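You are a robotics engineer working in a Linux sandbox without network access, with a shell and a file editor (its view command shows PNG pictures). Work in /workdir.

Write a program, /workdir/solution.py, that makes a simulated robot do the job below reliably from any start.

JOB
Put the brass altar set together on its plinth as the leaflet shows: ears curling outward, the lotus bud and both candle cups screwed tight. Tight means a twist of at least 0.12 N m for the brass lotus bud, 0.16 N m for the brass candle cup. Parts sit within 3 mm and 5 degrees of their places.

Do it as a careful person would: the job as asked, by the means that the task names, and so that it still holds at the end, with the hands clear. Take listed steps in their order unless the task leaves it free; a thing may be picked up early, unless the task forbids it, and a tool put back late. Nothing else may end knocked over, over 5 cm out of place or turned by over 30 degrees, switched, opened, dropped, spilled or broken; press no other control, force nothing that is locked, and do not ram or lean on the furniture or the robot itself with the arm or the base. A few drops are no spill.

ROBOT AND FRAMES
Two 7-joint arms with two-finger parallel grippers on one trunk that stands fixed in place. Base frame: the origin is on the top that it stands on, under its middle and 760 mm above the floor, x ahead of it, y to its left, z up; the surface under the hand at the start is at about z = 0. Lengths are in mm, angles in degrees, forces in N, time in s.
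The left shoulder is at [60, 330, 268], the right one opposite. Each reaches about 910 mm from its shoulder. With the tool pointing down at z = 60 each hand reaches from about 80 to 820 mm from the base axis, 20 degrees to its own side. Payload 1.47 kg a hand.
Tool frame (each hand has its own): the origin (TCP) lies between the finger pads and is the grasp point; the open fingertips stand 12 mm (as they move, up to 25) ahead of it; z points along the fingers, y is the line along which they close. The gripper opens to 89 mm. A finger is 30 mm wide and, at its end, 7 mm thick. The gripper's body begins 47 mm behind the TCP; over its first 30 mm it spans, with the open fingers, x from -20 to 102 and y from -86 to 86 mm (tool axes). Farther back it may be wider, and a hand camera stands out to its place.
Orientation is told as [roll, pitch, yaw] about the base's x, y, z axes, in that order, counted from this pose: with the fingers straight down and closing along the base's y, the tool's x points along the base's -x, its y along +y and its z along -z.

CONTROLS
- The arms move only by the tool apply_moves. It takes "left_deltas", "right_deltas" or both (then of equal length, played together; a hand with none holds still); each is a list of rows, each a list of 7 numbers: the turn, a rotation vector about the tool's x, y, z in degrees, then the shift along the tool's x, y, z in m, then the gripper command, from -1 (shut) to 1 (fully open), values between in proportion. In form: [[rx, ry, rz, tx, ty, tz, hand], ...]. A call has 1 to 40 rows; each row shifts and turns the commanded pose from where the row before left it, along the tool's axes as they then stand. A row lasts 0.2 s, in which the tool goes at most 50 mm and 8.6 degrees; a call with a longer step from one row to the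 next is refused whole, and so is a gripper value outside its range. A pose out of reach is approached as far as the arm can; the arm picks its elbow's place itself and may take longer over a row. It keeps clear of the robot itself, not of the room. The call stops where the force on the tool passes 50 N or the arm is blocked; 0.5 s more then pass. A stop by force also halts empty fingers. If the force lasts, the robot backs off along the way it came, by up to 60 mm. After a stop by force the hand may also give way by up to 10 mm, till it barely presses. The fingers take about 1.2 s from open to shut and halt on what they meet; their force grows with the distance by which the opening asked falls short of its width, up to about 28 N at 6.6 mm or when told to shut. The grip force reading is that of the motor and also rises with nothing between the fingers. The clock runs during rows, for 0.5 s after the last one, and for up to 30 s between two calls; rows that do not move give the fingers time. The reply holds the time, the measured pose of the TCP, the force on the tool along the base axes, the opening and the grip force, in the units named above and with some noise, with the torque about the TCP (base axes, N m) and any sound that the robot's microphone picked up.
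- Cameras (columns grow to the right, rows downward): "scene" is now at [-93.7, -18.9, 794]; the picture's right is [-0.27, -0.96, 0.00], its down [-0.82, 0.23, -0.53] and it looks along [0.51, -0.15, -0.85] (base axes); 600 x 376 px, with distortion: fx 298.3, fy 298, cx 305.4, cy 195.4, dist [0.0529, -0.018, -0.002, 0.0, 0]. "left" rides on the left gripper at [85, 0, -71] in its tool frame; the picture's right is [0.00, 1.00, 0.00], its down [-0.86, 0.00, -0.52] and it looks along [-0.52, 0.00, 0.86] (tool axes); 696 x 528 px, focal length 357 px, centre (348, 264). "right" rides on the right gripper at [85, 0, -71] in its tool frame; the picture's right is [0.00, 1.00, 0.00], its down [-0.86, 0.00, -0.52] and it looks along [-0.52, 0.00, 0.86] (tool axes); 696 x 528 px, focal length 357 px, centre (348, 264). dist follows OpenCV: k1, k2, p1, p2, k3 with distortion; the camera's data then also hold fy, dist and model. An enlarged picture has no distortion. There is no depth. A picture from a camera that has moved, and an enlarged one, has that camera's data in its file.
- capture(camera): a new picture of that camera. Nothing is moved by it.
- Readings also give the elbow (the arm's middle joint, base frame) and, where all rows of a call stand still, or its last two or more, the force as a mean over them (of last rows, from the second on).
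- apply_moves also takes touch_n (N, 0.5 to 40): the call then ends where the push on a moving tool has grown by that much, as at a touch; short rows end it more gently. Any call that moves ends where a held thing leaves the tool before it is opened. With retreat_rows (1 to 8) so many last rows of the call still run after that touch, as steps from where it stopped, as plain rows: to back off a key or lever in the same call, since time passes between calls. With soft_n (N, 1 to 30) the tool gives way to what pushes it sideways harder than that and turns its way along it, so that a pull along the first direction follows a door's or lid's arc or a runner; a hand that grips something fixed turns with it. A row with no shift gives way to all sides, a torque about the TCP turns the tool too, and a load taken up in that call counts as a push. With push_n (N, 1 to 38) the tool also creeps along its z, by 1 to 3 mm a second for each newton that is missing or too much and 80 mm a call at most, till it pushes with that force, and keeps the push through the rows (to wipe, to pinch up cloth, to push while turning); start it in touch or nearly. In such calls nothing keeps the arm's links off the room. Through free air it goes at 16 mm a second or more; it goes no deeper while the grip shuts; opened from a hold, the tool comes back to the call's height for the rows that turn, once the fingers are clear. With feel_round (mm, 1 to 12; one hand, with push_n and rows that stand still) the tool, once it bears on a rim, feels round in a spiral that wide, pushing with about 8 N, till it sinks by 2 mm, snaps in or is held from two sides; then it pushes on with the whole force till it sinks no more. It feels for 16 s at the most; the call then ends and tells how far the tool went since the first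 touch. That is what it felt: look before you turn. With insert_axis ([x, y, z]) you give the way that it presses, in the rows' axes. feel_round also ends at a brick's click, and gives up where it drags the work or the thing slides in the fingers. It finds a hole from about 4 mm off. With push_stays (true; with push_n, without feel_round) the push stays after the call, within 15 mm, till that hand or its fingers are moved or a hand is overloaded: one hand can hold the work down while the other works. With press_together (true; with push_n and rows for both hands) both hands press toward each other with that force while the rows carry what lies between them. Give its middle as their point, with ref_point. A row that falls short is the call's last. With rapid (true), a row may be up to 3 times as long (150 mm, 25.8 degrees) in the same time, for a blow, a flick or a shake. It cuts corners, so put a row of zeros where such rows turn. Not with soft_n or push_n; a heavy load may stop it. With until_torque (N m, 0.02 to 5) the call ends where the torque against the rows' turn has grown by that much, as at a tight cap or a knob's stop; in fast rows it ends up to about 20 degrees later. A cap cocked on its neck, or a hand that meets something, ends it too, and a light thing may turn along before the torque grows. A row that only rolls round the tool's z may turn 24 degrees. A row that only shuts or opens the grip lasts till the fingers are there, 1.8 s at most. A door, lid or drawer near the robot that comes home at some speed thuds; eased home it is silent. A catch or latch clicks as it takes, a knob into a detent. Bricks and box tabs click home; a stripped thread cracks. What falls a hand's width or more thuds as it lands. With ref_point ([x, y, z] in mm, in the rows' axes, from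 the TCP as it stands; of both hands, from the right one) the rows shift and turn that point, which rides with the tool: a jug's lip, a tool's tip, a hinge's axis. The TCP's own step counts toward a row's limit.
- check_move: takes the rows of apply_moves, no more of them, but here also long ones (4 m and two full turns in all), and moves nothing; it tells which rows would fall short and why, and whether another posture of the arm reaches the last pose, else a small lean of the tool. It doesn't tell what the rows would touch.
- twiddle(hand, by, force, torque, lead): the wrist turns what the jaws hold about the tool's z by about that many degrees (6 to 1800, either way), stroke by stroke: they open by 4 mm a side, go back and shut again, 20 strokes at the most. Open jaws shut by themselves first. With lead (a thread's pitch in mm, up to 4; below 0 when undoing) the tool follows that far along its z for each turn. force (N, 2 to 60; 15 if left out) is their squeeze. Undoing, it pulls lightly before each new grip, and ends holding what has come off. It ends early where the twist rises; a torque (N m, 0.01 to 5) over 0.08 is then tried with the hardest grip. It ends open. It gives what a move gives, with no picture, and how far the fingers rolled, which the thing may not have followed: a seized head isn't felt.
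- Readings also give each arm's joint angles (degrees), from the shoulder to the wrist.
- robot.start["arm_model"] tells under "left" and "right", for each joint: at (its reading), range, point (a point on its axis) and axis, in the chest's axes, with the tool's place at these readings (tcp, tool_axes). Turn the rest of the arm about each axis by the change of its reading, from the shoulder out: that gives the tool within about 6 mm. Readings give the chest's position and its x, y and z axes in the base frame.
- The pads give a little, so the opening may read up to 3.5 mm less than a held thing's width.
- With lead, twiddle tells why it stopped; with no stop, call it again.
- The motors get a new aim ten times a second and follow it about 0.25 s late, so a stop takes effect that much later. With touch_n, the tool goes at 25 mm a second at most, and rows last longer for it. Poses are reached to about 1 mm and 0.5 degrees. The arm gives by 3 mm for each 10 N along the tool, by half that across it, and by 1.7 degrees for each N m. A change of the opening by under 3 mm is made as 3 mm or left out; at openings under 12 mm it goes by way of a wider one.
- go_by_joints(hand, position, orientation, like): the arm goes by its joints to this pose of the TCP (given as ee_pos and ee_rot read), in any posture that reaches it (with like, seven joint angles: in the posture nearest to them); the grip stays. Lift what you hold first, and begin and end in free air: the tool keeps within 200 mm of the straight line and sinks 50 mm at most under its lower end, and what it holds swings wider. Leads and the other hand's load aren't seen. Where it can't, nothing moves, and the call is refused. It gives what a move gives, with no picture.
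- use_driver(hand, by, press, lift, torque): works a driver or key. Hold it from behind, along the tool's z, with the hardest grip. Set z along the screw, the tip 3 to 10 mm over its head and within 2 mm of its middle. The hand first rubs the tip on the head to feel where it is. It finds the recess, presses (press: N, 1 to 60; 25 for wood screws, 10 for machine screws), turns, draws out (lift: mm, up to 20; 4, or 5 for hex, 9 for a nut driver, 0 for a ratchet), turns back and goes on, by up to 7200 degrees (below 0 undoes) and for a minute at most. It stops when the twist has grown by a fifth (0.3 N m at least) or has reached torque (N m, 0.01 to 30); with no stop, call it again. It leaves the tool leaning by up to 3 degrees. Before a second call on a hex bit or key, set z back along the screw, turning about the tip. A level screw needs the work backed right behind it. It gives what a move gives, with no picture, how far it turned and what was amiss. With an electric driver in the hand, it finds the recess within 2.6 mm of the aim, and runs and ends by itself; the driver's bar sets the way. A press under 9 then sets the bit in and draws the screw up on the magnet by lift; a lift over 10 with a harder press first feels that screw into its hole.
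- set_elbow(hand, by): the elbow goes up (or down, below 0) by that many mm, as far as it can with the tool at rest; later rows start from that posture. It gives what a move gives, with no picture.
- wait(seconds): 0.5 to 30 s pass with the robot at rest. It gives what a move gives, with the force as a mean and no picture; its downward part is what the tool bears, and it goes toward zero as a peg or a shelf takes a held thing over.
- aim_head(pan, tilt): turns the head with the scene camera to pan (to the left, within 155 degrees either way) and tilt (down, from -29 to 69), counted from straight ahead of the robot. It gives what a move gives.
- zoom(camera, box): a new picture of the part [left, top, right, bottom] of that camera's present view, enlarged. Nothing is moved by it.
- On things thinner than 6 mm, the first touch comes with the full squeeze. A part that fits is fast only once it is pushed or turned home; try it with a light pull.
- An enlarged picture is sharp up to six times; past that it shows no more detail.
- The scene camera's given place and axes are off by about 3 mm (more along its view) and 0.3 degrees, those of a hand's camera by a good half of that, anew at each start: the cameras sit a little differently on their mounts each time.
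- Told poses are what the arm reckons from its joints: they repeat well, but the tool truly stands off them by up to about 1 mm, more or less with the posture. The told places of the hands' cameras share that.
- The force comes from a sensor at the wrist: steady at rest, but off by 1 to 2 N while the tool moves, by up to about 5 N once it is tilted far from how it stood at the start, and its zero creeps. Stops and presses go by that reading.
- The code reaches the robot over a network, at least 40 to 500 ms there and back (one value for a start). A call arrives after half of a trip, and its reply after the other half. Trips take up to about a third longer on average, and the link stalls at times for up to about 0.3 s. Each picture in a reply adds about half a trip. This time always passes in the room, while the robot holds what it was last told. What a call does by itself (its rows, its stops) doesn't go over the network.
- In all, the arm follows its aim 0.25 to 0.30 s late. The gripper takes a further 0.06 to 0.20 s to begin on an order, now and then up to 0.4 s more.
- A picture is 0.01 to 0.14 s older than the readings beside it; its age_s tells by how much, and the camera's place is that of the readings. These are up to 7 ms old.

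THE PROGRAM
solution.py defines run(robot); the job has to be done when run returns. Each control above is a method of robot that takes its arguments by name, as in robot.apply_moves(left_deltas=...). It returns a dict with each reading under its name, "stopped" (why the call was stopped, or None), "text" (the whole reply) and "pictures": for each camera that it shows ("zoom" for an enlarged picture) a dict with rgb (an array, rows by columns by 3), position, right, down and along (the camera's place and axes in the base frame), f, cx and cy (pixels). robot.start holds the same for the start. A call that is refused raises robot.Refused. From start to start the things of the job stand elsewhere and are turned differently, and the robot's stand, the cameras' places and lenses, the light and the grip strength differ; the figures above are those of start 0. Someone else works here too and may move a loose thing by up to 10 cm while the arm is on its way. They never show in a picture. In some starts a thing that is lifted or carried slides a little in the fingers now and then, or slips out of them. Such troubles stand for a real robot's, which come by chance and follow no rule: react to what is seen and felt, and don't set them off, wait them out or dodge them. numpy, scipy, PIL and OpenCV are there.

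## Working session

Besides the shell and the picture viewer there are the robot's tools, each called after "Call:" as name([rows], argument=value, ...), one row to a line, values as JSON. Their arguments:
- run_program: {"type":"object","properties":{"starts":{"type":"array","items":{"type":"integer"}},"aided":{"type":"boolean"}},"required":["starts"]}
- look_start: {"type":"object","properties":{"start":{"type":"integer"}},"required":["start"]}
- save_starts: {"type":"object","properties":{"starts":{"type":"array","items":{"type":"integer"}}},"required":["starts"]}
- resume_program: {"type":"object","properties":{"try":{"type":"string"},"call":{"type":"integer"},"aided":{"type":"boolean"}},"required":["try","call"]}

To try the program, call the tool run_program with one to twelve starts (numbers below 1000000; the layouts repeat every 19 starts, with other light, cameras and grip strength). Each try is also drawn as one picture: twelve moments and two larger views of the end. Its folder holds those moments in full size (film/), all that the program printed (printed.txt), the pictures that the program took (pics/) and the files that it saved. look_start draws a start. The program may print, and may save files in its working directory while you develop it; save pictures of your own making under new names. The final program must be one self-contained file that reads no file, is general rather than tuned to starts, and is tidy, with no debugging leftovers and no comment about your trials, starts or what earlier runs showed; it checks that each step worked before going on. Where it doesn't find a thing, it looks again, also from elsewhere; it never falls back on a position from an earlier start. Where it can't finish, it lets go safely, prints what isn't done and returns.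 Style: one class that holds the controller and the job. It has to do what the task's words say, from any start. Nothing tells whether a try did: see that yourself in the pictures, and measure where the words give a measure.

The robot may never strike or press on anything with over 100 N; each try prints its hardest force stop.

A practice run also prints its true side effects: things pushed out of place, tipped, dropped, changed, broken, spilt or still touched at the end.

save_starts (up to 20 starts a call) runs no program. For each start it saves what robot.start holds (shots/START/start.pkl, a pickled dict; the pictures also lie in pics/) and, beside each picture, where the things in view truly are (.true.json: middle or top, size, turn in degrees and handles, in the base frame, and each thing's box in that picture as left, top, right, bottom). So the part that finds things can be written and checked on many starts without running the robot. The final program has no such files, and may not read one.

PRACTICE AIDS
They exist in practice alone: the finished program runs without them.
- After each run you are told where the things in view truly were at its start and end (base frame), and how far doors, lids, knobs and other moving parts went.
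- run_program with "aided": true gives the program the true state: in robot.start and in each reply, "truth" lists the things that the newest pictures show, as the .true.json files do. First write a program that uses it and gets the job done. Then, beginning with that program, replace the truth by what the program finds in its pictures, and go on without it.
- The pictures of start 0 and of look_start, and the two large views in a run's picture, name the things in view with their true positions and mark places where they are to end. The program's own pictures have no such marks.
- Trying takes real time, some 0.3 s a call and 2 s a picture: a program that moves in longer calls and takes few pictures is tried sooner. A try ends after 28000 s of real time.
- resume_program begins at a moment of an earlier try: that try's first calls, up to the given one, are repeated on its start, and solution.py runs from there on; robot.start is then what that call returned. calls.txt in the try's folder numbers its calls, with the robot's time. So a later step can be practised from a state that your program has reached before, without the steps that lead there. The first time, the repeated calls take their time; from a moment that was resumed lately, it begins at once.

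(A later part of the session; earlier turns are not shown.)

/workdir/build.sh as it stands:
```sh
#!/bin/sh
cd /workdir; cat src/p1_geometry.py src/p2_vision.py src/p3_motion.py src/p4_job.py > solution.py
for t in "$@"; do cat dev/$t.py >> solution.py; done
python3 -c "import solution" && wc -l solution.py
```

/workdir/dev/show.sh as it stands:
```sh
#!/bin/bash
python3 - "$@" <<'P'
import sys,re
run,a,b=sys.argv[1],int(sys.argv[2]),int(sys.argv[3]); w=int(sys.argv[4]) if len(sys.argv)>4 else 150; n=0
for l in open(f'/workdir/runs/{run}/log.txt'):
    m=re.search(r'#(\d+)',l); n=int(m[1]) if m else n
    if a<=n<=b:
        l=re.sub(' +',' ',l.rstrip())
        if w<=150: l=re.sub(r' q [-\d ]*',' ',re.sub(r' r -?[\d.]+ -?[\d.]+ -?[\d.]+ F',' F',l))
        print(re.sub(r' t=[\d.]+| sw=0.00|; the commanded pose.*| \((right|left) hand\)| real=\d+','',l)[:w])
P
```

```bash
cd /workdir && ls -d runs/04* && python3 dev/sum.py runs/041* | grep -v HELD | cut -c1-200; grep -c leant runs/041*/log.txt | tr '\n' ' '; grep -c Traceback runs/041*/log.txt | tr '\n' ' '; grep -c "development only" solution.py
```

```text
runs/040_start108
runs/040_start109
runs/040_start110
runs/040_start111
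runs/040_start112
runs/040_start113
runs/040_start114
runs/040_start115
runs/040_start116
runs/040_start118
runs/041_start120
runs/041_start121
runs/041_start122
runs/041_start123
runs/041_start124
runs/041_start125
runs/041_start126
runs/041_start136
runs/041_start138
runs/041_start146
== runs/041_start120
 [ #None] >survey 0 real=0
 [first ear #128]  fit reach_for ear [34] m=0.54 n=81 sw=0.00 d= [-1.04 1.27 -0.03] [ 0.01 -0.01 0.04]
 [second pan #368]  identify pan -> pan [67] m=0.48 n=277 sw=0.00 tilt=0 mid [ 278.12 -228.97 7.56] was [ 278. -228. 7.5]
 [second pan #368] >search pan real=915
 twists [0.08, 0.22, 0.05, 0.25, 0.17, 0.27] 24
== runs/041_start121
 [ #610] >survey 0 real=0
 [bud #237]  fit reach_for bud [55] m=0.00 n=214 sw=0.00 d= [0. 0. 0.] [-0. -0. -0.]
 [bud #240]  identify bud -> bud [56] m=0.00 n=211 sw=0.00 tilt=0 mid [ 385.88 -206.53 19.55] was [ 385.88 -206.53 12.81]
 [bud #240] >search bud real=599
 twists [0.05, 0.18, 0.09, 0.25, 0.1, 0.28] 23
== runs/041_start122
 [ #631] >survey 0 real=0
 twists [0.11, 0.22, 0.05, 0.07, 0.27, 0.09, 0.27] 23
== runs/041_start123
 [ #632] >survey 0 real=0
 [lid #178]  identify lid -> pan [43] m=0.00 n=256 sw=0.00 tilt=0 mid [ 206. -330. 7.5] was [ 206. -330. 22.25]
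 [lid #178] >search lid real=435
 twists [0.06, 0.07, 0.2, 0.12, 0.28, 0.13, 0.28] 25
== runs/041_start124
 [ #654] >survey 0 real=0
 [censer #131]  #131 t=272.5 apply3 push_n=5 feel_round=2 r p 367.7 -155.8 125.2 F 0.2 -3.4 0.5 Tz -0.03 w 58.0 g 28 q 54 -15 -24 149 -9 44 -105 the right tool went since the first touch: [0.0, 0.1, -
 [first ear #173]  #173 t=352.5 apply3 push_n=5 feel_round=2 r p 325.6 -122.1 130.5 F -0.2 -0.5 0.8 Tz -0.02 w 6.0 g 27 q 82 -24 -45 151 -20 48 -88 the right tool went since the first touch: [0.9, -2.
 twists [0.05, 0.09, 0.21, 0.12, 0.28, 0.05, 0.11, 0.26] 24
== runs/041_start125
 [ #668] >survey 0 real=0
 twists [0.07, 0.2, 0.11, 0.25, 0.05, 0.26] 23
== runs/041_start126
 [ #563] >survey 0 real=0
 twists [0.08, 0.2, 0.12, 0.29, 0.13, 0.31] 23
== runs/041_start136
 [ #610] >survey 0 real=0
 twists [0.07, 0.16, 0.13, 0.28, 0.14, 0.31] 23
== runs/041_start138
 [ #686] >survey 0 real=0
 [second cup #587]  fit inspect censer [85, 86] m=0.54 n=414 sw=0.00 d= [1.22 0.39 1.65] [-0.04 -0.11 -0.21]
 twists [0.06, 0.2, 0.17, 0.31, 0.09, 0.23] 23
== runs/041_start146
 [ #590] >survey 0 real=0
 [lid #215]  #215 t=466.3 apply27 r p 351.9 -391.9 93.6 F 0.4 0.3 -0.1 Tz 0.0 w 25.2 g 2 q 2 -21 -15 162 -9 39 -80 STOP 8 (right hand): the held thing left the tool
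 [lid #216]  !! examine the lid slipped out of the fingers
 [lid #216]  !! hover the lid slipped out of the fingers
 [lid #216]  !! insert the lid slipped out of the fingers
 [lid #216]  !! mount the lid slipped out of the fingers
 [lid #218] >survey 1 real=555
 [lid #244] >look_at_seat lid real=601
 [second pan #441]  #441 t=930.5 apply3 r p 486.4 -473.8 78.2 F 0.3 0.4 -0.6 Tz -0.01 w 43.9 g 1 q -10 10 -9 132 2 38 55 STOP 3 (right hand): the held thing left the tool
 [second pan #442]  !! examine the pan slipped out of the fingers
 [second pan #442]  !! hover the pan slipped out of the fingers
 [second pan #442]  !! insert the pan slipped out of the fingers
 [second pan #442]  !! mount the pan slipped out of the fingers
 [second pan #444] >survey 2 real=1063
 [second pan #478] >look_at_seat second pan real=1115
 [second pan #499]  #499 t=1046.0 apply31 r p 471.6 -355.1 99.3 F 0.6 0.2 -0.7 Tz -0.01 w 23.9 g 1 q -5 1 2 139 0 40 46 STOP 6 (right hand): the held thing left the tool
 [second pan #500]  !! examine the pan slipped out of the fingers
 [second pan #500]  !! hover the pan slipped out of the fingers
 [second pan #500]  !! insert the pan slipped out of the fingers
 [second pan #500]  !! mount the pan slipped out of the fingers
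 [second pan #502] >survey 3 real=1167
 [second pan #530] >look_at_seat second pan real=1218
 twists [0.08, 0.17, 0.2, 0.26, 0.11, 0.26] 23
runs/041_start120/log.txt:0 runs/041_start121/log.txt:0 runs/041_start122/log.txt:0 runs/041_start123/log.txt:0 runs/041_start124/log.txt:0 runs/041_start125/log.txt:0 runs/041_start126/log.txt:0 runs/041_start136/log.txt:0 runs/041_start138/log.txt:0 runs/041_start146/log.txt:0 runs/041_start120/log.txt:0 runs/041_start121/log.txt:0 runs/041_start122/log.txt:0 runs/041_start123/log.txt:0 runs/041_start124/log.txt:0 runs/041_start125/log.txt:0 runs/041_start126/log.txt:0 runs/041_start136/log.txt:0 runs/041_start138/log.txt:0 runs/041_start146/log.txt:0 1
```

```bash
cd /workdir && cp -r src tmp/src_042 && ./build.sh && grep -n -i -E "open\(|pickle|truth|imwrite|development|debug|start [0-9]|trial[s ]|TODO" solution.py | head; grep -n "print(" solution.py; awk 'length>120' solution.py; python3 - <<'E'
import ast,re,collections
src=open('/workdir/solution.py').read(); tree=ast.parse(src)
names=[n.name for n in ast.walk(tree) if isinstance(n,(ast.FunctionDef,ast.ClassDef))]+[t.id for n in tree.body if isinstance(n,ast.Assign) for t in n.targets if isinstance(t,ast.Name)]
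names+=[(a.asname or a.name) for n in tree.body if isinstance(n,(ast.Import,ast.ImportFrom)) for a in n.names]
print('unused:',[n for n in names if len(re.findall(r'\b'+n+r'\b',src))<2])
print('classes:',[n.name for n in ast.walk(tree) if isinstance(n,ast.ClassDef)])
for f in ast.walk(tree):
    if isinstance(f,ast.FunctionDef):
        st={n.id for n in ast.walk(f) if isinstance(n,ast.Name) and isinstance(n.ctx,ast.Store)}|{a.arg for a in f.args.args}
        ld={n.id for n in ast.walk(f) if isinstance(n,ast.Name) and isinstance(n.ctx,ast.Load)}
        if st-ld-{'_','self'}: print(f.name,st-ld-{'_','self'})
E
```

```text
1808 solution.py
609:                trial = thing_of(kind, pose)
623:        trial = thing_of(thing.kind, frame @ guess @ inv(frame) @ thing.pose)
1797:                print(f'Trouble: {trouble}.')
1804:        print(f'Not done: {", ".join(left)}.' if left else 'The altar set is put together.')
unused: ['__init__']
classes: ['AltarBuilder']
```

Call:
run_program(starts=[127,128,129,130,131,132,133,134,135,137])

```text
start 127: the program ran to its end; ended at 1935 s after 947 calls; force stops 0; side effects: none; picture: runs/042_start127/film.png
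truly, at the start (base frame, mm): rosewood plinth middle [333.0, -173.0, 16.0], turned -40.0 degrees; brass censer middle [251.0, -278.0, 47.0], turned -41.0 degrees; brass ear middle [121.0, 27.0, 44.0], turned -44.0 degrees; brass ear middle [168.0, -18.0, 44.0], turned -44.0 degrees; brass candlestick middle [74.0, -119.0, 62.0], turned -56.0 degrees; brass drip pan middle [473.0, -347.0, 8.0], turned -36.0 degrees; brass candlestick middle [332.0, -521.0, 62.0], turned 155.0 degrees; brass drip pan middle [486.0, -473.0, 8.0], turned -114.0 degrees; brass candle cup middle [333.0, -386.0, 13.0], turned 76.0 degrees; brass candle cup middle [588.0, -456.0, 13.0], turned 7.0 degrees; altar set leaflet middle [410.0, 24.0, 133.0], turned -38.0 degrees; blue plug middle [575.0, -567.0, 7.0], turned -40.0 degrees; yellow plug middle [606.0, -593.0, 7.0], turned -40.0 degrees; green plug middle [637.0, -618.0, 7.0], turned -40.0 degrees; slotted block middle [141.0, 7.0, 11.0], turned -44.0 degrees; left party speaker middle [781.0, -455.0, 87.0], turned -40.0 degrees
truly, at the end (base frame, mm): rosewood plinth middle [334.0, -173.0, 16.0], turned -40.0 degrees; brass censer middle [334.0, -173.0, 72.0], turned -40.0 degrees; brass ear middle [283.0, -129.0, 113.0], turned 140.0 degrees; brass ear middle [386.0, -217.0, 113.0], turned -41.0 degrees; censer lid middle [334.0, -173.0, 134.0], turned 172.0 degrees; brass candlestick middle [426.0, -249.0, 87.0], turned 25.0 degrees; brass drip pan middle [426.0, -249.0, 137.0], turned 62.0 degrees; brass candlestick middle [241.0, -95.0, 87.0], turned -123.0 degrees; brass drip pan middle [241.0, -94.0, 137.0], turned -165.0 degrees; brass lotus bud middle [334.0, -173.0, 165.0], turned -50.0 degrees; brass candle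 cup middle [241.0, -95.0, 155.0], turned -137.0 degrees; brass candle cup middle [426.0, -249.0, 155.0], turned -162.0 degrees
Trouble: the candlestick slipped in the fingers.
Trouble: the pan slipped out of the fingers.
Trouble: the lid is not where it was.
Trouble: the lid is not where it was.
Trouble: the lid is not where it was.
Trouble: the lid is not where it was.
The altar set is put together.

start 128: the program ran to its end; ended at 1333 s after 660 calls; force stops 0; side effects: none; picture: runs/042_start128/film.png
truly, at the start (base frame, mm): rosewood plinth middle [386.0, -106.0, 16.0], turned -49.0 degrees; brass censer middle [233.0, -131.0, 47.0], turned 122.0 degrees; brass ear middle [195.0, 92.0, 44.0], turned -28.0 degrees; brass ear middle [252.0, 61.0, 44.0], turned -28.0 degrees; censer lid middle [194.0, -420.0, 23.0], turned 115.0 degrees; brass candlestick middle [399.0, -303.0, 62.0], turned -62.0 degrees; brass drip pan middle [525.0, -296.0, 8.0], turned -45.0 degrees; brass candlestick middle [367.0, -424.0, 62.0], turned -155.0 degrees; brass drip pan middle [566.0, -412.0, 8.0], turned -78.0 degrees; brass lotus bud middle [234.0, -281.0, 13.0], turned 23.0 degrees; brass candle cup middle [468.0, -363.0, 13.0], turned -115.0 degrees; brass candle cup middle [498.0, -483.0, 13.0], turned 173.0 degrees; altar set leaflet middle [544.0, 76.0, 133.0], turned -47.0 degrees; slotted block middle [220.0, 78.0, 11.0], turned -28.0 degrees
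truly, at the end (base frame, mm): rosewood plinth middle [387.0, -105.0, 16.0], turned -49.0 degrees; brass censer middle [388.0, -105.0, 72.0], turned 130.0 degrees; brass ear middle [432.0, -157.0, 113.0], turned -50.0 degrees; brass ear middle [344.0, -53.0, 113.0], turned 131.0 degrees; censer lid middle [387.0, -106.0, 134.0], turned 81.0 degrees; brass candlestick middle [465.0, -196.0, 87.0], turned 4.0 degrees; brass drip pan middle [308.0, -14.0, 137.0], turned -150.0 degrees; brass candlestick middle [308.0, -14.0, 87.0], turned -82.0 degrees; brass drip pan middle [465.0, -195.0, 137.0], turned 168.0 degrees; brass lotus bud middle [387.0, -106.0, 165.0], turned 20.0 degrees; brass candle cup middle [308.0, -14.0, 155.0], turned -81.0 degrees; brass candle cup middle [465.0, -196.0, 155.0], turned -56.0 degrees
Trouble: the pan slipped out of the fingers.
The altar set is put together.

start 129: the program ran to its end; ended at 1503 s after 744 calls; force stops 0; side effects: none; picture: runs/042_start129/film.png
truly, at the start (base frame, mm): rosewood plinth middle [328.0, -140.0, 16.0], turned -43.0 degrees; brass censer middle [167.0, -166.0, 47.0], turned 139.0 degrees; brass ear middle [116.0, 68.0, 44.0], turned -29.0 degrees; brass ear middle [173.0, 37.0, 44.0], turned -29.0 degrees; brass candlestick middle [344.0, -315.0, 62.0], turned 13.0 degrees; brass drip pan middle [447.0, -370.0, 8.0], turned 122.0 degrees; brass candlestick middle [289.0, -385.0, 62.0], turned 140.0 degrees; brass drip pan middle [550.0, -395.0, 8.0], turned -63.0 degrees; brass lotus bud middle [332.0, -480.0, 13.0], turned 164.0 degrees; brass candle cup middle [233.0, -322.0, 13.0], turned 146.0 degrees; brass candle cup middle [600.0, -485.0, 13.0],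 turned -79.0 degrees; altar set leaflet middle [469.0, 39.0, 133.0], turned -35.0 degrees; blue plug middle [548.0, -547.0, 7.0], turned -43.0 degrees; yellow plug middle [577.0, -574.0, 7.0], turned -43.0 degrees; green plug middle [606.0, -602.0, 7.0], turned -43.0 degrees; slotted block middle [141.0, 54.0, 11.0], turned -29.0 degrees
truly, at the end (base frame, mm): rosewood plinth middle [329.0, -140.0, 16.0], turned -43.0 degrees; brass censer middle [330.0, -140.0, 72.0], turned 136.0 degrees; brass ear middle [281.0, -93.0, 113.0], turned 137.0 degrees; brass ear middle [379.0, -186.0, 113.0], turned -44.0 degrees; censer lid middle [329.0, -140.0, 134.0], turned -101.0 degrees; brass candlestick middle [241.0, -57.0, 87.0], turned 59.0 degrees; brass drip pan middle [241.0, -56.0, 137.0], turned -159.0 degrees; brass candlestick middle [416.0, -221.0, 87.0], turned -169.0 degrees; brass drip pan middle [416.0, -221.0, 137.0], turned 47.0 degrees; brass lotus bud middle [329.0, -140.0, 165.0], turned 7.0 degrees; brass candle cup middle [241.0, -57.0, 155.0], turned 30.0 degrees; brass candle cup middle [416.0, -221.0, 155.0], turned 153.0 degrees
Trouble: the candlestick slipped out of the fingers.
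The altar set is put together.

start 130: the program ran to its end; ended at 1285 s after 707 calls; force stops 0; side effects: none; picture: runs/042_start130/film.png
truly, at the start (base frame, mm): rosewood plinth middle [345.0, -177.0, 16.0], turned -43.0 degrees; brass censer middle [261.0, -269.0, 47.0], turned -43.0 degrees; brass ear middle [147.0, 44.0, 44.0], turned -54.0 degrees; brass ear middle [185.0, -8.0, 44.0], turned -54.0 degrees; censer lid middle [200.0, -409.0, 23.0], turned -157.0 degrees; brass candlestick middle [345.0, -354.0, 62.0], turned -46.0 degrees; brass drip pan middle [456.0, -381.0, 8.0], turned -45.0 degrees; brass candlestick middle [300.0, -461.0, 62.0], turned 71.0 degrees; brass drip pan middle [538.0, -463.0, 8.0], turned -69.0 degrees; brass lotus bud middle [155.0, -219.0, 13.0], turned 155.0 degrees; brass candle cup middle [394.0, -424.0, 13.0], turned -35.0 degrees; brass candle cup middle [447.0, -510.0, 13.0], turned -8.0 degrees; altar set leaflet middle [461.0, 49.0, 133.0], turned -33.0 degrees; slotted block middle [164.0, 21.0, 11.0], turned -54.0 degrees; blue plug middle [579.0, -564.0, 7.0], turned -41.0 degrees
truly, at the end (base frame, mm): rosewood plinth middle [346.0, -177.0, 16.0], turned -43.0 degrees; brass censer middle [347.0, -177.0, 72.0], turned -44.0 degrees; brass ear middle [396.0, -224.0, 113.0], turned -44.0 degrees; brass ear middle [298.0, -130.0, 113.0], turned 136.0 degrees; censer lid middle [347.0, -177.0, 134.0], turned 133.0 degrees; brass candlestick middle [433.0, -259.0, 87.0], turned 1.0 degrees; brass drip pan middle [259.0, -94.0, 137.0], turned 14.0 degrees; brass candlestick middle [259.0, -94.0, 87.0], turned 131.0 degrees; brass drip pan middle [433.0, -258.0, 137.0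], turned 43.0 degrees; brass lotus bud middle [347.0, -177.0, 165.0], turned -150.0 degrees; brass candle cup middle [433.0, -259.0, 155.0], turned 117.0 degrees; brass candle cup middle [259.0, -94.0, 155.0], turned 111.0 degrees
Trouble: the lid slipped out of the fingers.
Trouble: the lid slipped out of the fingers.
The altar set is put together.

start 131: the simulator could not run this start; take another

start 132: the program ran to its end; ended at 1790 s after 884 calls; force stops 0; side effects: none; picture: runs/042_start132/film.png
truly, at the start (base frame, mm): rosewood plinth middle [352.0, -479.0, 16.0], turned 136.0 degrees; brass censer middle [427.0, -376.0, 47.0], turned 141.0 degrees; brass ear middle [642.0, -635.0, 44.0], turned 151.0 degrees; brass ear middle [585.0, -604.0, 44.0], turned 151.0 degrees; censer lid middle [288.0, -223.0, 23.0], turned -18.0 degrees; brass candlestick middle [544.0, -468.0, 62.0], turned -169.0 degrees; brass drip pan middle [209.0, -313.0, 8.0], turned 137.0 degrees; brass candlestick middle [550.0, -162.0, 62.0], turned -92.0 degrees; brass drip pan middle [183.0, -204.0, 8.0], turned -49.0 degrees; brass lotus bud middle [485.0, -261.0, 13.0], turned 149.0 degrees; brass candle cup middle [407.0, -134.0, 13.0], turned -68.0 degrees; brass candle cup middle [245.0, -126.0, 13.0], turned -128.0 degrees; altar set leaflet middle [232.0, -644.0, 133.0], turned 140.0 degrees; blue plug middle [136.0, -70.0, 7.0], turned 136.0 degrees; slotted block middle [617.0, -622.0, 11.0], turned 151.0 degrees; yellow plug middle [107.0, -43.0, 7.0], turned 136.0 degrees
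truly, at the end (base frame, mm): rosewood plinth middle [353.0, -479.0, 16.0], turned 136.0 degrees; brass censer middle [354.0, -479.0, 72.0], turned 136.0 degrees; brass ear middle [306.0, -432.0, 113.0], turned 136.0 degrees; brass ear middle [402.0, -527.0, 113.0], turned -44.0 degrees; censer lid middle [353.0, -479.0, 134.0], turned 54.0 degrees; brass candlestick middle [440.0, -562.0, 87.0], turned -136.0 degrees; brass drip pan middle [441.0, -562.0, 137.0], turned -149.0 degrees; brass candlestick middle [266.0, -396.0, 87.0], turned 14.0 degrees; brass drip pan middle [267.0, -396.0, 137.0], turned -139.0 degrees; brass lotus bud middle [353.0, -479.0, 165.0], turned -74.0 degrees; brass candle cup middle [266.0, -396.0, 155.0], turned 13.0 degrees; brass candle cup middle [440.0, -562.0, 155.0], turned 11.0 degrees; altar set leaflet middle [232.0, -644.0, 133.0], turned 140.0 degrees
Trouble: the candlestick slipped out of the fingers.
Trouble: the bud slipped out of the fingers.
Trouble: the bud slipped out of the fingers.
Trouble: the pan slipped out of the fingers.
The altar set is put together.

start 133: the program ran to its end; ended at 1262 s after 677 calls; force stops 1, the hardest at 64 N; side effects: none; picture: runs/042_start133/film.png
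truly, at the start (base frame, mm): rosewood plinth middle [400.0, -109.0, 16.0], turned -43.0 degrees; brass censer middle [223.0, -115.0, 47.0], turned 137.0 degrees; brass ear middle [202.0, 104.0, 44.0], turned -60.0 degrees; brass ear middle [235.0, 48.0, 44.0], turned -60.0 degrees; censer lid middle [511.0, -354.0, 23.0], turned 173.0 degrees; brass candlestick middle [199.0, -425.0, 62.0], turned 145.0 degrees; brass drip pan middle [323.0, -274.0, 8.0], turned 128.0 degrees; brass candlestick middle [395.0, -435.0, 62.0], turned 143.0 degrees; brass drip pan middle [621.0, -409.0, 8.0], turned -21.0 degrees; brass lotus bud middle [411.0, -250.0, 13.0], turned 116.0 degrees; brass candle cup middle [302.0, -445.0, 13.0], turned -12.0 degrees; brass candle cup middle [535.0, -472.0, 13.0], turned 45.0 degrees; altar set leaflet middle [552.0, 87.0, 133.0], turned -42.0 degrees; slotted block middle [217.0, 79.0, 11.0], turned -60.0 degrees
truly, at the end (base frame, mm): rosewood plinth middle [400.0, -109.0, 16.0], turned -43.0 degrees; brass censer middle [401.0, -109.0, 72.0], turned 137.0 degrees; brass ear middle [451.0, -155.0, 113.0], turned -44.0 degrees; brass ear middle [352.0, -62.0, 113.0], turned 137.0 degrees; censer lid middle [401.0, -109.0, 134.0], turned 20.0 degrees; brass candlestick middle [487.0, -190.0, 87.0], turned 164.0 degrees; brass drip pan middle [312.0, -25.0, 137.0], turned 66.0 degrees; brass candlestick middle [312.0, -26.0, 87.0], turned -158.0 degrees; brass drip pan middle [488.0, -190.0, 137.0], turned 52.0 degrees; brass lotus bud middle [401.0, -109.0, 165.0], turned -134.0 degrees; brass candle cup middle [312.0, -26.0, 155.0], turned 109.0 degrees; brass candle cup middle [487.0, -190.0, 155.0], turned -61.0 degrees
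Trouble: the pan slipped out of the fingers.
The altar set is put together.

start 134: the program ran to its end; ended at 1348 s after 621 calls; force stops 0; side effects: none; picture: runs/042_start134/film.png
truly, at the start (base frame, mm): rosewood plinth middle [362.0, -110.0, 16.0], turned -40.0 degrees; brass censer middle [250.0, -184.0, 47.0], turned -38.0 degrees; brass ear middle [133.0, 74.0, 44.0], turned -36.0 degrees; brass ear middle [186.0, 36.0, 44.0], turned -36.0 degrees; censer lid middle [395.0, -362.0, 23.0], turned 106.0 degrees; brass candlestick middle [230.0, -359.0, 62.0], turned 2.0 degrees; brass drip pan middle [507.0, -275.0, 8.0], turned -41.0 degrees; brass candlestick middle [322.0, -281.0, 62.0], turned 154.0 degrees; brass drip pan middle [501.0, -442.0, 8.0], turned -11.0 degrees; brass lotus bud middle [155.0, -122.0, 13.0], turned 179.0 degrees; brass candle cup middle [311.0, -438.0, 13.0], turned 23.0 degrees; brass candle cup middle [584.0, -373.0, 13.0], turned -119.0 degrees; altar set leaflet middle [474.0, 64.0, 133.0], turned -37.0 degrees; blue plug middle [607.0, -503.0, 7.0], turned -40.0 degrees; slotted block middle [157.0, 57.0, 11.0], turned -36.0 degrees
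truly, at the end (base frame, mm): rosewood plinth middle [363.0, -110.0, 16.0], turned -40.0 degrees; brass censer middle [363.0, -110.0, 72.0], turned -41.0 degrees; brass ear middle [312.0, -66.0, 113.0], turned 140.0 degrees; brass ear middle [414.0, -154.0, 113.0], turned -41.0 degrees; censer lid middle [363.0, -110.0, 134.0], turned 173.0 degrees; brass candlestick middle [454.0, -186.0, 87.0], turned 85.0 degrees; brass drip pan middle [455.0, -186.0, 137.0], turned 42.0 degrees; brass candlestick middle [270.0, -32.0, 87.0], turned -146.0 degrees; brass drip pan middle [270.0, -32.0, 137.0], turned -72.0 degrees; brass lotus bud middle [363.0, -110.0, 165.0], turned 46.0 degrees; brass candle cup middle [270.0, -32.0, 155.0], turned 4.0 degrees; brass candle cup middle [454.0, -186.0, 155.0], turned 18.0 degrees
The altar set is put together.

start 135: the program ran to its end; ended at 1063 s after 567 calls; force stops 0; side effects: none; picture: runs/042_start135/film.png
truly, at the start (base frame, mm): rosewood plinth middle [400.0, -102.0, 16.0], turned -45.0 degrees; brass censer middle [348.0, -235.0, 47.0], turned -40.0 degrees; brass ear middle [127.0, 81.0, 44.0], turned -27.0 degrees; brass ear middle [185.0, 51.0, 44.0], turned -27.0 degrees; censer lid middle [256.0, -286.0, 23.0], turned 51.0 degrees; brass candlestick middle [214.0, -64.0, 62.0], turned -95.0 degrees; brass drip pan middle [498.0, -309.0, 8.0], turned -37.0 degrees; brass candlestick middle [296.0, -417.0, 62.0], turned -144.0 degrees; brass drip pan middle [566.0, -418.0, 8.0], turned 93.0 degrees; brass lotus bud middle [342.0, -358.0, 13.0], turned 47.0 degrees; brass candle cup middle [415.0, -374.0, 13.0], turned 62.0 degrees; brass candle cup middle [455.0, -434.0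, 13.0], turned -168.0 degrees; altar set leaflet middle [539.0, 79.0, 133.0], turned -52.0 degrees; blue plug middle [597.0, -503.0, 7.0], turned -45.0 degrees; yellow plug middle [625.0, -531.0, 7.0], turned -45.0 degrees; slotted block middle [152.0, 68.0, 11.0], turned -27.0 degrees
truly, at the end (base frame, mm): rosewood plinth middle [401.0, -102.0, 16.0], turned -45.0 degrees; brass censer middle [401.0, -101.0, 72.0], turned -46.0 degrees; brass ear middle [448.0, -150.0, 113.0], turned -46.0 degrees; brass ear middle [354.0, -53.0, 113.0], turned 134.0 degrees; censer lid middle [401.0, -102.0, 134.0], turned -95.0 degrees; brass candlestick middle [316.0, -16.0, 87.0], turned -13.0 degrees; brass drip pan middle [315.0, -16.0, 137.0], turned -162.0 degrees; brass candlestick middle [485.0, -186.0, 87.0], turned -91.0 degrees; brass drip pan middle [485.0, -185.0, 137.0], turned -153.0 degrees; brass lotus bud middle [401.0, -102.0, 165.0], turned 11.0 degrees; brass candle cup middle [485.0, -186.0, 155.0], turned -49.0 degrees; brass candle cup middle [316.0, -16.0, 155.0], turned -81.0 degrees
The altar set is put together.

start 137: the program ran to its end; ended at 1357 s after 674 calls; force stops 0; side effects: none; picture: runs/042_start137/film.png
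truly, at the start (base frame, mm): rosewood plinth middle [371.0, -68.0, 16.0], turned -50.0 degrees; brass censer middle [269.0, -131.0, 47.0], turned -43.0 degrees; brass ear middle [199.0, 183.0, 44.0], turned -50.0 degrees; brass ear middle [240.0, 133.0, 44.0], turned -50.0 degrees; censer lid middle [198.0, -268.0, 23.0], turned -145.0 degrees; brass candlestick middle [174.0, 66.0, 62.0], turned 39.0 degrees; brass drip pan middle [358.0, -294.0, 8.0], turned 156.0 degrees; brass candlestick middle [238.0, -359.0, 62.0], turned 169.0 degrees; brass drip pan middle [420.0, -380.0, 8.0], turned -144.0 degrees; brass lotus bud middle [467.0, -306.0, 13.0], turned -38.0 degrees; brass candle cup middle [261.0, -461.0, 13.0], turned 107.0 degrees; brass candle cup middle [573.0, -405.0, 13.0], turned -61.0 degrees; altar set leaflet middle [510.0, 134.0, 133.0], turned -69.0 degrees; blue plug middle [539.0, -499.0, 7.0], turned -50.0 degrees; yellow plug middle [564.0, -530.0, 7.0], turned -50.0 degrees; slotted block middle [217.0, 161.0, 11.0], turned -50.0 degrees
truly, at the end (base frame, mm): rosewood plinth middle [372.0, -68.0, 16.0], turned -50.0 degrees; brass censer middle [372.0, -68.0, 72.0], turned -52.0 degrees; brass ear middle [415.0, -121.0, 113.0], turned -52.0 degrees; brass ear middle [331.0, -16.0, 113.0], turned 129.0 degrees; censer lid middle [372.0, -68.0, 134.0], turned -152.0 degrees; brass candlestick middle [295.0, 25.0, 87.0], turned 102.0 degrees; brass drip pan middle [449.0, -159.0, 137.0], turned -125.0 degrees; brass candlestick middle [449.0, -160.0, 87.0], turned -125.0 degrees; brass drip pan middle [294.0, 25.0, 137.0], turned 39.0 degrees; brass lotus bud middle [372.0, -68.0, 165.0], turned -97.0 degrees; brass candle cup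 middle [295.0, 25.0, 155.0], turned -83.0 degrees; brass candle cup middle [449.0, -160.0, 155.0], turned 126.0 degrees
The altar set is put together.
```

```bash
cd /workdir && ls runs/042_start133 runs/042_start133/pics | head -20; head -5 runs/042_start133/calls.txt | cut -c1-300; grep -n -i -E "stop|force" runs/042_start133/calls.txt | cut -c1-200 | grep -v "changed by as much" | head -20
```

```text
runs/042_start133:
calls.txt
film
film.png
pics
printed.txt
solution.py

runs/042_start133/pics:
000_left.json
000_left.png
000_right.json
000_right.png
000_scene.json
000_scene.png
008_left.json
008_left.png
011_left.json
011_left.png
016_right.json
1 1.2 s apply_moves
2 2.5 s apply_moves
3 6.2 s go_by_joints
4 12.2 s apply_moves
5 15.7 s go_by_joints
```

View /workdir/runs/042_start133/film.png

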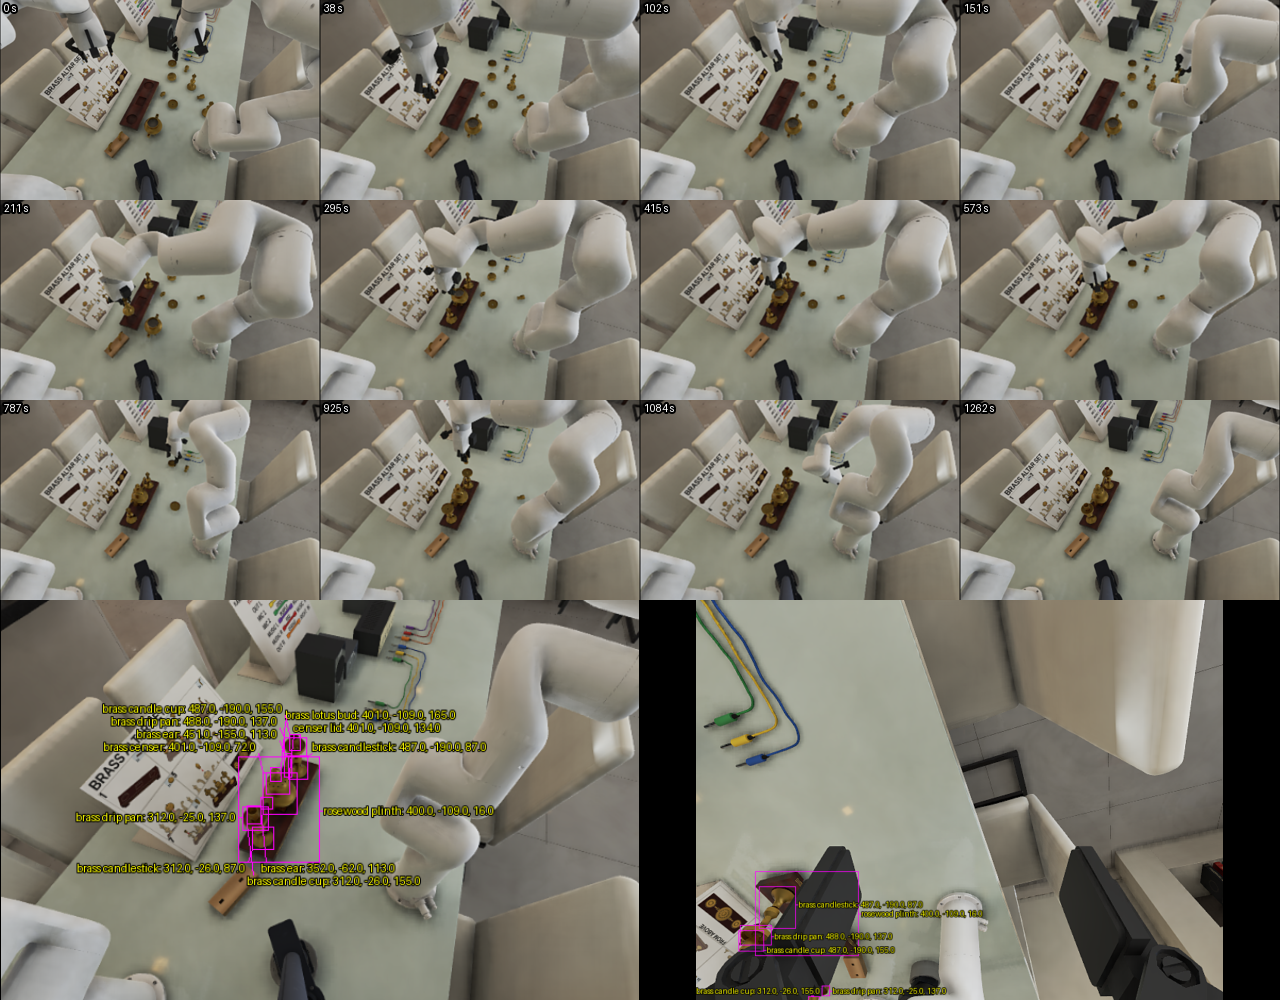

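```bash
cd /workdir && grep -n capture runs/042_start133/calls.txt | awk '{print $1,$2}' | cut -d: -f2 | tr '\n' ';'; echo; cat runs/042_start133/printed.txt; ls runs/042_start133/pics | grep png | tr '\n' ' '; echo; cat dev/resume.py; cat dev/at.sh
```

```text
6 15.8;8 17.5;12 28.8;14 30.6;16 32.2;18 33.8;20 35.3;22 36.9;24 38.6;26 41.5;28 44.5;384 717.6;386 719.2;390 731.2;392 733.6;394 735.3;396 737.6;398 739.2;400 740.8;402 743.7;404 746.0;
Trouble: the pan slipped out of the fingers.
The altar set is put together.
000_left.png 000_right.png 000_scene.png 008_left.png 011_left.png 016_right.png 018_right.png 021_right.png 023_right.png 025_right.png 027_right.png 030_right.png 032_right.png 035_right.png 040_zoom.png 042_zoom.png 045_zoom.png 047_zoom.png 050_zoom.png 052_zoom.png 057_zoom.png 062_zoom.png 070_zoom.png 078_zoom.png 083_zoom.png 091_zoom.png 092_zoom.png 095_zoom.png 109_zoom.png 114_zoom.png 121_zoom.png 122_zoom.png 126_zoom.png 136_zoom.png 141_zoom.png 148_zoom.png 149_zoom.png 152_zoom.png 165_zoom.png 170_zoom.png 177_zoom.png 178_zoom.png 181_zoom.png 190_zoom.png 194_zoom.png 202_zoom.png 203_zoom.png 207_zoom.png 220_zoom.png 221_zoom.png 225_zoom.png 238_zoom.png 242_zoom.png 249_zoom.png 250_zoom.png 253_zoom.png 266_zoom.png 271_zoom.png 277_zoom.png 286_zoom.png 290_zoom.png 297_zoom.png 298_zoom.png 301_zoom.png 309_zoom.png 310_zoom.png 313_zoom.png 412_zoom.png 416_zoom.png 430_left.png 432_left.png 436_right.png 438_right.png 440_right.png 442_right.png 444_right.png 446_right.png 448_right.png 451_right.png 457_zoom.png 459_zoom.png 463_zoom.png 468_zoom.png 474_zoom.png 475_zoom.png 478_zoom.png 487_zoom.png 492_zoom.png 498_zoom.png 499_zoom.png 502_zoom.png 510_zoom.png 514_zoom.png 521_zoom.png 529_zoom.png 533_zoom.png 540_zoom.png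 541_zoom.png 544_zoom.png 624_zoom.png 628_zoom.png 635_zoom.png 645_zoom.png 649_zoom.png 656_zoom.png 657_zoom.png 660_zoom.png 726_zoom.png 730_zoom.png 

FALLEN = ['ear', 'lid', 'pan']; ATTEMPTS = 4; STEPS = 1
_run = run
def run(robot):
    global RESUME
    import glob, re
    for f in glob.glob('/workdir/runs/02[4-9]*/survey_*.pkl') + glob.glob('/workdir/runs/0[3-9]*/[smi]*_*.pkl'):
        n = f.split('_')[-1][:-4]
        if f"#{n} t={robot.start['t']} " in open(f.rsplit('/', 1)[0] + '/log.txt').read(): RESUME = f
    print(RESUME)
    _run(robot)
_step = Dev.step
def step(self, name):
    _step(self, name); self.done = getattr(self, 'done', 0) + 1
    if self.done >= STEPS: self.cruise(self.hub(self.tool())); raise SystemError
Dev.step = step
#!/bin/bash
# at.sh run pattern before after width
n=$(grep -n "$2" runs/$1/log.txt | head -1 | cut -d: -f1); c=$(head -$n runs/$1/log.txt | grep -o '#[0-9]*' | tail -1 | tr -d '#'); dev/show.sh $1 $((c-$3)) $((c+$4)) ${5:-150} | sed 's/ Tz [-0-9.]*//'
```

```bash
cd /workdir && python3 - <<'E'
L=[l.split() for l in open('runs/042_start133/calls.txt')]
t=[0]+[float(l[1]) for l in L]
for a in range(270,len(L),20):
    print(a+1,' '.join(f"{L[i][3][0]}{t[i+1]-t[i]:.1f}" for i in range(a,min(a+20,len(L)))))
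E
```

```text
271 z0.2 a1.9 a1.8 z0.1 a1.4 a1.1 a1.0 a1.0 a1.0 a2.0 a1.2 a2.0 a1.2 a1.5 a3.6 a1.4 a1.2 a3.8 a1.1 a1.4
291 a3.6 a1.4 a1.3 a3.8 a1.0 a1.4 a3.6 a1.5 a1.2 a3.8 a1.0 a1.4 a3.6 a1.5 a1.2 a3.8 a1.0 a1.5 a3.6 a1.4
311 a1.2 a3.8 a1.1 a1.4 a3.6 a1.4 a1.2 a3.8 a1.1 a1.1 a1.4 a1.6 a1.7 a1.6 a1.6 a1.6 a1.7 a1.6 a1.6 a1.6
331 a1.7 a1.6 a1.4 a1.2 a2.1 a1.2 a1.4 a3.6 a1.4 a1.3 a3.8 a1.1 a1.4 a3.6 a1.4 a1.2 a3.9 a1.0 a1.5 a1.7
351 a1.6 a1.6 a1.6 a1.7 a1.6 a1.6 a1.6 a1.7 a1.6 a1.6 a1.4 a1.3 a1.6 a2.4 g2.1 a3.9 z0.1 a2.1 a3.7 a2.0
371 z0.1 a1.3 a2.0 a2.0 a2.2 a0.5 a1.2 a3.4 a1.0 a1.4 g2.5 a6.0 g3.3 c0.1 g1.5 c0.1 g3.7 a6.0 g2.2 c0.1
391 g2.3 c0.1 g1.6 c0.1 g2.2 c0.1 g1.5 c0.1 g1.5 c0.1 g2.8 c0.1 g2.2 c0.1 a7.4 a0.8 a3.2 g2.8 a2.9 z0.1
411 a6.0 z0.1 a6.3 g3.3 a3.1 z0.1 a1.9 a2.5 a2.1 z0.1 a1.3 a2.0 a2.0 a1.6 a7.0 z0.1 z0.2 a3.2 a2.0 z0.3
431 a1.4 a1.0 a4.0 a1.5 a1.4 a2.4 g1.7 a3.1 z0.1 a1.3 a3.7 a2.1 z0.1 a1.3 a1.9 a2.1 a1.8 a4.8 z0.1 z0.2
451 a3.2 a2.1 z0.1 a1.4 a4.0 a1.3 a1.3 a2.5 g2.1 a3.1 z0.1 a2.3 a2.1 a2.6 z0.1 a1.3 a1.5 a2.0 a1.3 a8.2
471 z0.1 a1.4 a1.2 a2.3 a1.8 a1.3 a1.7 a6.6 z0.1 a2.0 a3.3 a2.2 z0.1 a1.2 a1.4 a2.0 a1.7 a7.4 z0.1 z0.2
491 a1.8 a2.1 z0.0 a1.4 a1.1 a1.0 a1.0 a2.8 a1.2 a2.1 a1.2 a1.0 a1.4 a3.6 a1.5 a1.2 a3.8 a1.2 a1.5 a3.6
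511 a1.4 a1.2 a3.9 a1.2 a1.0 a1.5 a3.5 a1.5 a1.2 a3.8 a1.2 a1.5 a3.5 a1.5 a1.2 a3.8 a1.3 a1.4 a3.6 a1.4
531 a1.2 a3.9 a1.2 a1.2 a1.8 a1.4 a1.2 a2.1 a1.4 a1.0 a1.0 a1.1 a1.0 a1.4 a3.6 a1.4 a1.3 a3.8 a1.2 a1.0
551 a1.1 a1.0 a1.2 a1.8 a1.6 a1.7 a1.6 a1.7 a1.6 a1.6 a1.6 a1.7 a1.6 a1.6 a1.4 a1.3 a1.5 a2.2 g1.6 a3.2
571 z0.1 a1.9 a3.3 a2.6 z0.1 a1.3 a1.5 a2.0 a1.3 a3.6 z0.1 a1.5 a1.2 a2.2 a1.9 a1.0 a1.7 a3.5 g2.4 a2.9
591 z0.1 a1.8 a1.7 a2.2 z0.1 a1.4 a1.0 a1.4 a2.1 a1.7 a7.4 z0.1 z0.2 a1.9 a2.0 z0.1 a1.4 a2.5 a1.2 a2.0
611 a1.1 a1.0 a1.0 a1.5 a3.5 a1.5 a1.2 a3.2 a1.3 a1.4 a3.6 a1.4 a1.2 a3.2 a1.1 a1.2 a3.6 a1.5 a1.3 a3.2
631 a1.0 a1.5 a3.5 a1.5 a1.2 a3.2 a1.1 a1.4 a3.6 a1.4 a1.3 a3.2 a1.0 a1.2 a3.6 a1.4 a1.3 a3.4 a1.0 a1.5
651 a1.6 a1.7 a1.7 a1.6 a1.7 a1.6 a1.6 a1.7 a1.6 a1.6 a1.7 a1.4 a1.2 a1.1 a1.4 a1.7 a2.4 g1.4 a2.1 z0.1
671 a2.5 g3.9 a1.8 z0.2 a2.5 g3.7 a6.2
```

```bash
cd /workdir && cp solution.py tmp/solution_042.py && cat > solution.py <<'E'
def run(robot):
    print('\n'.join(l for l in robot.start['text'].split('\n') if not l.startswith(('left_', 'chest', 'head'))))
E
```

```text
(no output)
```

Call:
resume_program(try="042_start133", call=535)

```text
start 133: the program ran to its end; ended at 1010 s after 0 calls; force stops 1, the hardest at 64 N; side effects: al cup1 is still touched; picture: runs/043_start133/film.png
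truly, at the start (base frame, mm): rosewood plinth middle [400.0, -109.0, 16.0], turned -43.0 degrees; brass censer middle [223.0, -115.0, 47.0], turned 137.0 degrees; brass ear middle [202.0, 104.0, 44.0], turned -60.0 degrees; brass ear middle [235.0, 48.0, 44.0], turned -60.0 degrees; censer lid middle [511.0, -354.0, 23.0], turned 173.0 degrees; brass candlestick middle [199.0, -425.0, 62.0], turned 145.0 degrees; brass drip pan middle [323.0, -274.0, 8.0], turned 128.0 degrees; brass candlestick middle [395.0, -435.0, 62.0], turned 143.0 degrees; brass drip pan middle [621.0, -409.0, 8.0], turned -21.0 degrees; brass lotus bud middle [411.0, -250.0, 13.0], turned 116.0 degrees; brass candle cup middle [302.0, -445.0, 13.0], turned -12.0 degrees; brass candle cup middle [535.0, -472.0, 13.0], turned 45.0 degrees; altar set leaflet middle [552.0, 87.0, 133.0], turned -42.0 degrees; slotted block middle [217.0, 79.0, 11.0], turned -60.0 degrees
truly, at the end (base frame, mm): rosewood plinth middle [400.0, -109.0, 16.0], turned -43.0 degrees; brass censer middle [401.0, -109.0, 72.0], turned 137.0 degrees; brass ear middle [450.0, -155.0, 113.0], turned -43.0 degrees; brass ear middle [352.0, -63.0, 113.0], turned 137.0 degrees; censer lid middle [401.0, -109.0, 134.0], turned 20.0 degrees; brass candlestick middle [489.0, -191.0, 87.0], turned 162.0 degrees; brass drip pan middle [314.0, -27.0, 138.0], turned 10.0 degrees; brass candlestick middle [313.0, -27.0, 87.0], turned 145.0 degrees; brass drip pan middle [490.0, -190.0, 138.0], turned 51.0 degrees; brass lotus bud middle [401.0, -109.0, 165.0], turned -133.0 degrees; brass candle cup middle [299.0, -444.0, 13.0], turned -12.0 degrees; brass candle cup middle [490.0, -190.0, 155.0], turned -58.0 degrees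; altar set leaflet middle [552.0, 87.0, 133.0], turned -42.0 degrees; blue plug middle [624.0, -513.0, 7.0], turned -43.0 degrees; slotted block middle [217.0, 79.0, 11.0], turned -60.0 degrees; left party speaker middle [835.0, -411.0, 87.0], turned -43.0 degrees
t: 1009.5
right_ee_pos: [489.5, -189.2, 181.8]
right_ee_rot: [-0.4, -0.5, -94.1]
right_wrist_force: [-1.2, -1.3, 2.0]
right_wrist_torque: [-0.15, -0.01, -0.04]
right_opening: 25.2
right_grasp_force: 28.0
right_joint angles: [10.4, 0.0, 7.9, 124.7, -0.4, 55.8, -67.4]
right_elbow: [110.2, -314.0, 560.8]
right joints allow a turn about the tool's z of: [240.0, -100.0]
stops so far: 1, the hardest at 64 N
stopped in row 6 (right hand): the force on the tool passed its limit at 64 N (the readings are from after the stop); the commanded pose is now the measured one
```

```bash
cd /workdir && cat > solution.py <<'E'
def show(r):
    print(r['t'], *[r['right_' + k] for k in ('ee_pos', 'ee_rot', 'wrist_force', 'wrist_torque', 'opening')], r['stopped'])
def truth(robot):
    r = robot.capture(camera='right')
    print('   ', [(t['name'].split()[-1], t['centre'], t['yaw'], t['tilt']) for t in r['truth'] if abs(t['centre'][0] - 489) < 20])
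def run(robot):
    show(robot.start); truth(robot)
    for i in range(8):
        show(robot.apply_moves(right_deltas=[[0, 0, 23 * (i > 0), 0, 0, 0, -1]], push_n=7))
        if i in (0, 2, 3, 4, 5, 7): truth(robot)
E
```

```text
(no output)
```

Call:
resume_program(try="042_start133", call=534, aided=true)

```text
start 133: the program ran to its end; ended at 1016 s after 15 calls; force stops 0; side effects: al cup1 is still touched; picture: runs/044_start133/film.png
truly, at the start (base frame, mm): rosewood plinth middle [400.0, -109.0, 16.0], turned -43.0 degrees; brass censer middle [223.0, -115.0, 47.0], turned 137.0 degrees; brass ear middle [202.0, 104.0, 44.0], turned -60.0 degrees; brass ear middle [235.0, 48.0, 44.0], turned -60.0 degrees; censer lid middle [511.0, -354.0, 23.0], turned 173.0 degrees; brass candlestick middle [199.0, -425.0, 62.0], turned 145.0 degrees; brass drip pan middle [323.0, -274.0, 8.0], turned 128.0 degrees; brass candlestick middle [395.0, -435.0, 62.0], turned 143.0 degrees; brass drip pan middle [621.0, -409.0, 8.0], turned -21.0 degrees; brass lotus bud middle [411.0, -250.0, 13.0], turned 116.0 degrees; brass candle cup middle [302.0, -445.0, 13.0], turned -12.0 degrees; brass candle cup middle [535.0, -472.0, 13.0], turned 45.0 degrees; altar set leaflet middle [552.0, 87.0, 133.0], turned -42.0 degrees; slotted block middle [217.0, 79.0, 11.0], turned -60.0 degrees
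truly, at the end (base frame, mm): rosewood plinth middle [401.0, -108.0, 16.0], turned -43.0 degrees; brass censer middle [402.0, -108.0, 72.0], turned 137.0 degrees; brass ear middle [451.0, -155.0, 113.0], turned -43.0 degrees; brass ear middle [352.0, -62.0, 113.0], turned 137.0 degrees; censer lid middle [401.0, -109.0, 134.0], turned 20.0 degrees; brass candlestick middle [489.0, -189.0, 87.0], turned 59.0 degrees; brass drip pan middle [314.0, -27.0, 138.0], turned 11.0 degrees; brass candlestick middle [313.0, -27.0, 87.0], turned 146.0 degrees; brass drip pan middle [490.0, -189.0, 137.0], turned -51.0 degrees; brass lotus bud middle [401.0, -109.0, 165.0], turned -133.0 degrees; brass candle cup middle [299.0, -444.0, 13.0], turned -12.0 degrees; brass candle cup middle [490.0, -189.0, 155.0], turned -156.0 degrees; altar set leaflet middle [552.0, 87.0, 133.0], turned -42.0 degrees; blue plug middle [624.0, -513.0, 7.0], turned -43.0 degrees; slotted block middle [217.0, 79.0, 11.0], turned -60.0 degrees; left party speaker middle [835.0, -411.0, 87.0], turned -43.0 degrees
1007.7 [488.9, -189.2, 181.4] [-0.4, 0.0, -27.5] [-0.2, 0.5, 0.0] [-0.09, 0.0, -0.02] 26.0 None
    [('candlestick', [490.0, -189.0, 87.0], 144.0, 0), ('pan', [490.0, -189.0, 138.0], 37.0, 0), ('cup', [490.0, -189.0, 155.0], 7.0, 0)]
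1008.9 [489.1, -189.1, 181.4] [-0.4, 0.0, -27.5] [-2.5, -0.1, 5.5] [-0.15, 0.11, -0.02] 26.0 None
    [('candlestick', [490.0, -189.0, 87.0], 144.0, 0), ('pan', [491.0, -189.0, 138.0], 37.0, 0), ('cup', [490.0, -189.0, 155.0], 7.0, 0)]
1010.1 [489.3, -189.0, 181.4] [-0.5, 0.0, -50.5] [-2.5, 0.7, 7.0] [-0.04, 0.11, 0.02] 26.0 None
1011.0 [489.5, -188.8, 181.4] [-0.5, -0.1, -73.2] [-2.7, 0.6, 6.8] [-0.02, 0.1, 0.01] 26.0 None
    [('candlestick', [490.0, -189.0, 87.0], 144.0, 0), ('pan', [491.0, -189.0, 138.0], 37.0, 0), ('cup', [490.0, -189.0, 155.0], -39.0, 0)]
1012.0 [489.8, -188.9, 181.7] [0.1, -0.1, -96.3] [-2.2, 0.5, 7.0] [0.0, -0.15, 0.05] 26.0 None
    [('candlestick', [490.0, -190.0, 87.0], 150.0, 0), ('pan', [490.0, -190.0, 138.0], 40.0, 0), ('cup', [490.0, -190.0, 155.0], -65.0, 0)]
1013.0 [489.7, -188.3, 181.6] [0.1, 0.0, -119.0] [-0.9, 1.8, 7.1] [-0.05, 0.02, 0.07] 26.0 None
    [('candlestick', [490.0, -189.0, 87.0], 128.0, 0), ('pan', [490.0, -189.0, 138.0], 18.0, 0), ('cup', [490.0, -190.0, 155.0], -87.0, 0)]
1014.0 [489.7, -188.5, 181.6] [0.1, 0.0, -142.2] [-0.1, 1.0, 6.5] [-0.08, -0.08, 0.11] 25.5 None
    [('candlestick', [490.0, -189.0, 87.0], 105.0, 0), ('pan', [490.0, -189.0, 137.0], -5.0, 0), ('cup', [490.0, -189.0, 155.0], -110.0, 0)]
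1015.0 [489.7, -188.8, 181.6] [0.1, 0.2, -165.2] [-1.3, 0.5, 7.2] [-0.06, -0.01, 0.09] 25.5 None
1015.9 [489.7, -189.2, 181.6] [0.1, 0.2, 171.8] [-0.1, -0.2, 6.9] [-0.02, 0.01, 0.08] 25.5 None
    [('candlestick', [489.0, -189.0, 87.0], 59.0, 0), ('pan', [490.0, -189.0, 137.0], -51.0, 0), ('cup', [490.0, -189.0, 155.0], -156.0, 0)]
```

```bash
cd /workdir && cat > solution.py <<'E'
def show(r):
    print(r['t'], *[r['right_' + k] for k in ('ee_pos', 'ee_rot', 'wrist_force', 'wrist_torque', 'opening')], str(r['stopped'])[:70])
def truth(robot):
    r = robot.capture(camera='right')
    print('   ', [(t['name'].split()[-1], t['centre'], t['yaw'], t['tilt']) for t in r['truth'] if abs(t['centre'][0] - 489) < 20])
def run(robot):
    show(robot.apply_moves(right_deltas=[[0] * 6 + [-1]] + [[0, 0, 21, 0, 0, 0, -1]] * 5, push_n=7)); truth(robot)
    for i in range(3):
        show(robot.apply_moves(right_deltas=[[0] * 6 + [-1]] * 5 + [[0, 0, -8, 0, 0, 0, -1]] * 15, push_n=15)); truth(robot)
        robot.apply_moves(right_deltas=[[0] * 6 + [-1]] * 5, push_n=5)
        show(robot.apply_moves(right_deltas=[[0] * 6 + [-1]] + [[0, 0, 23, 0, 0, 0, -1]] * 6, push_n=7)); truth(robot)
E
```

```text
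(no output)
```

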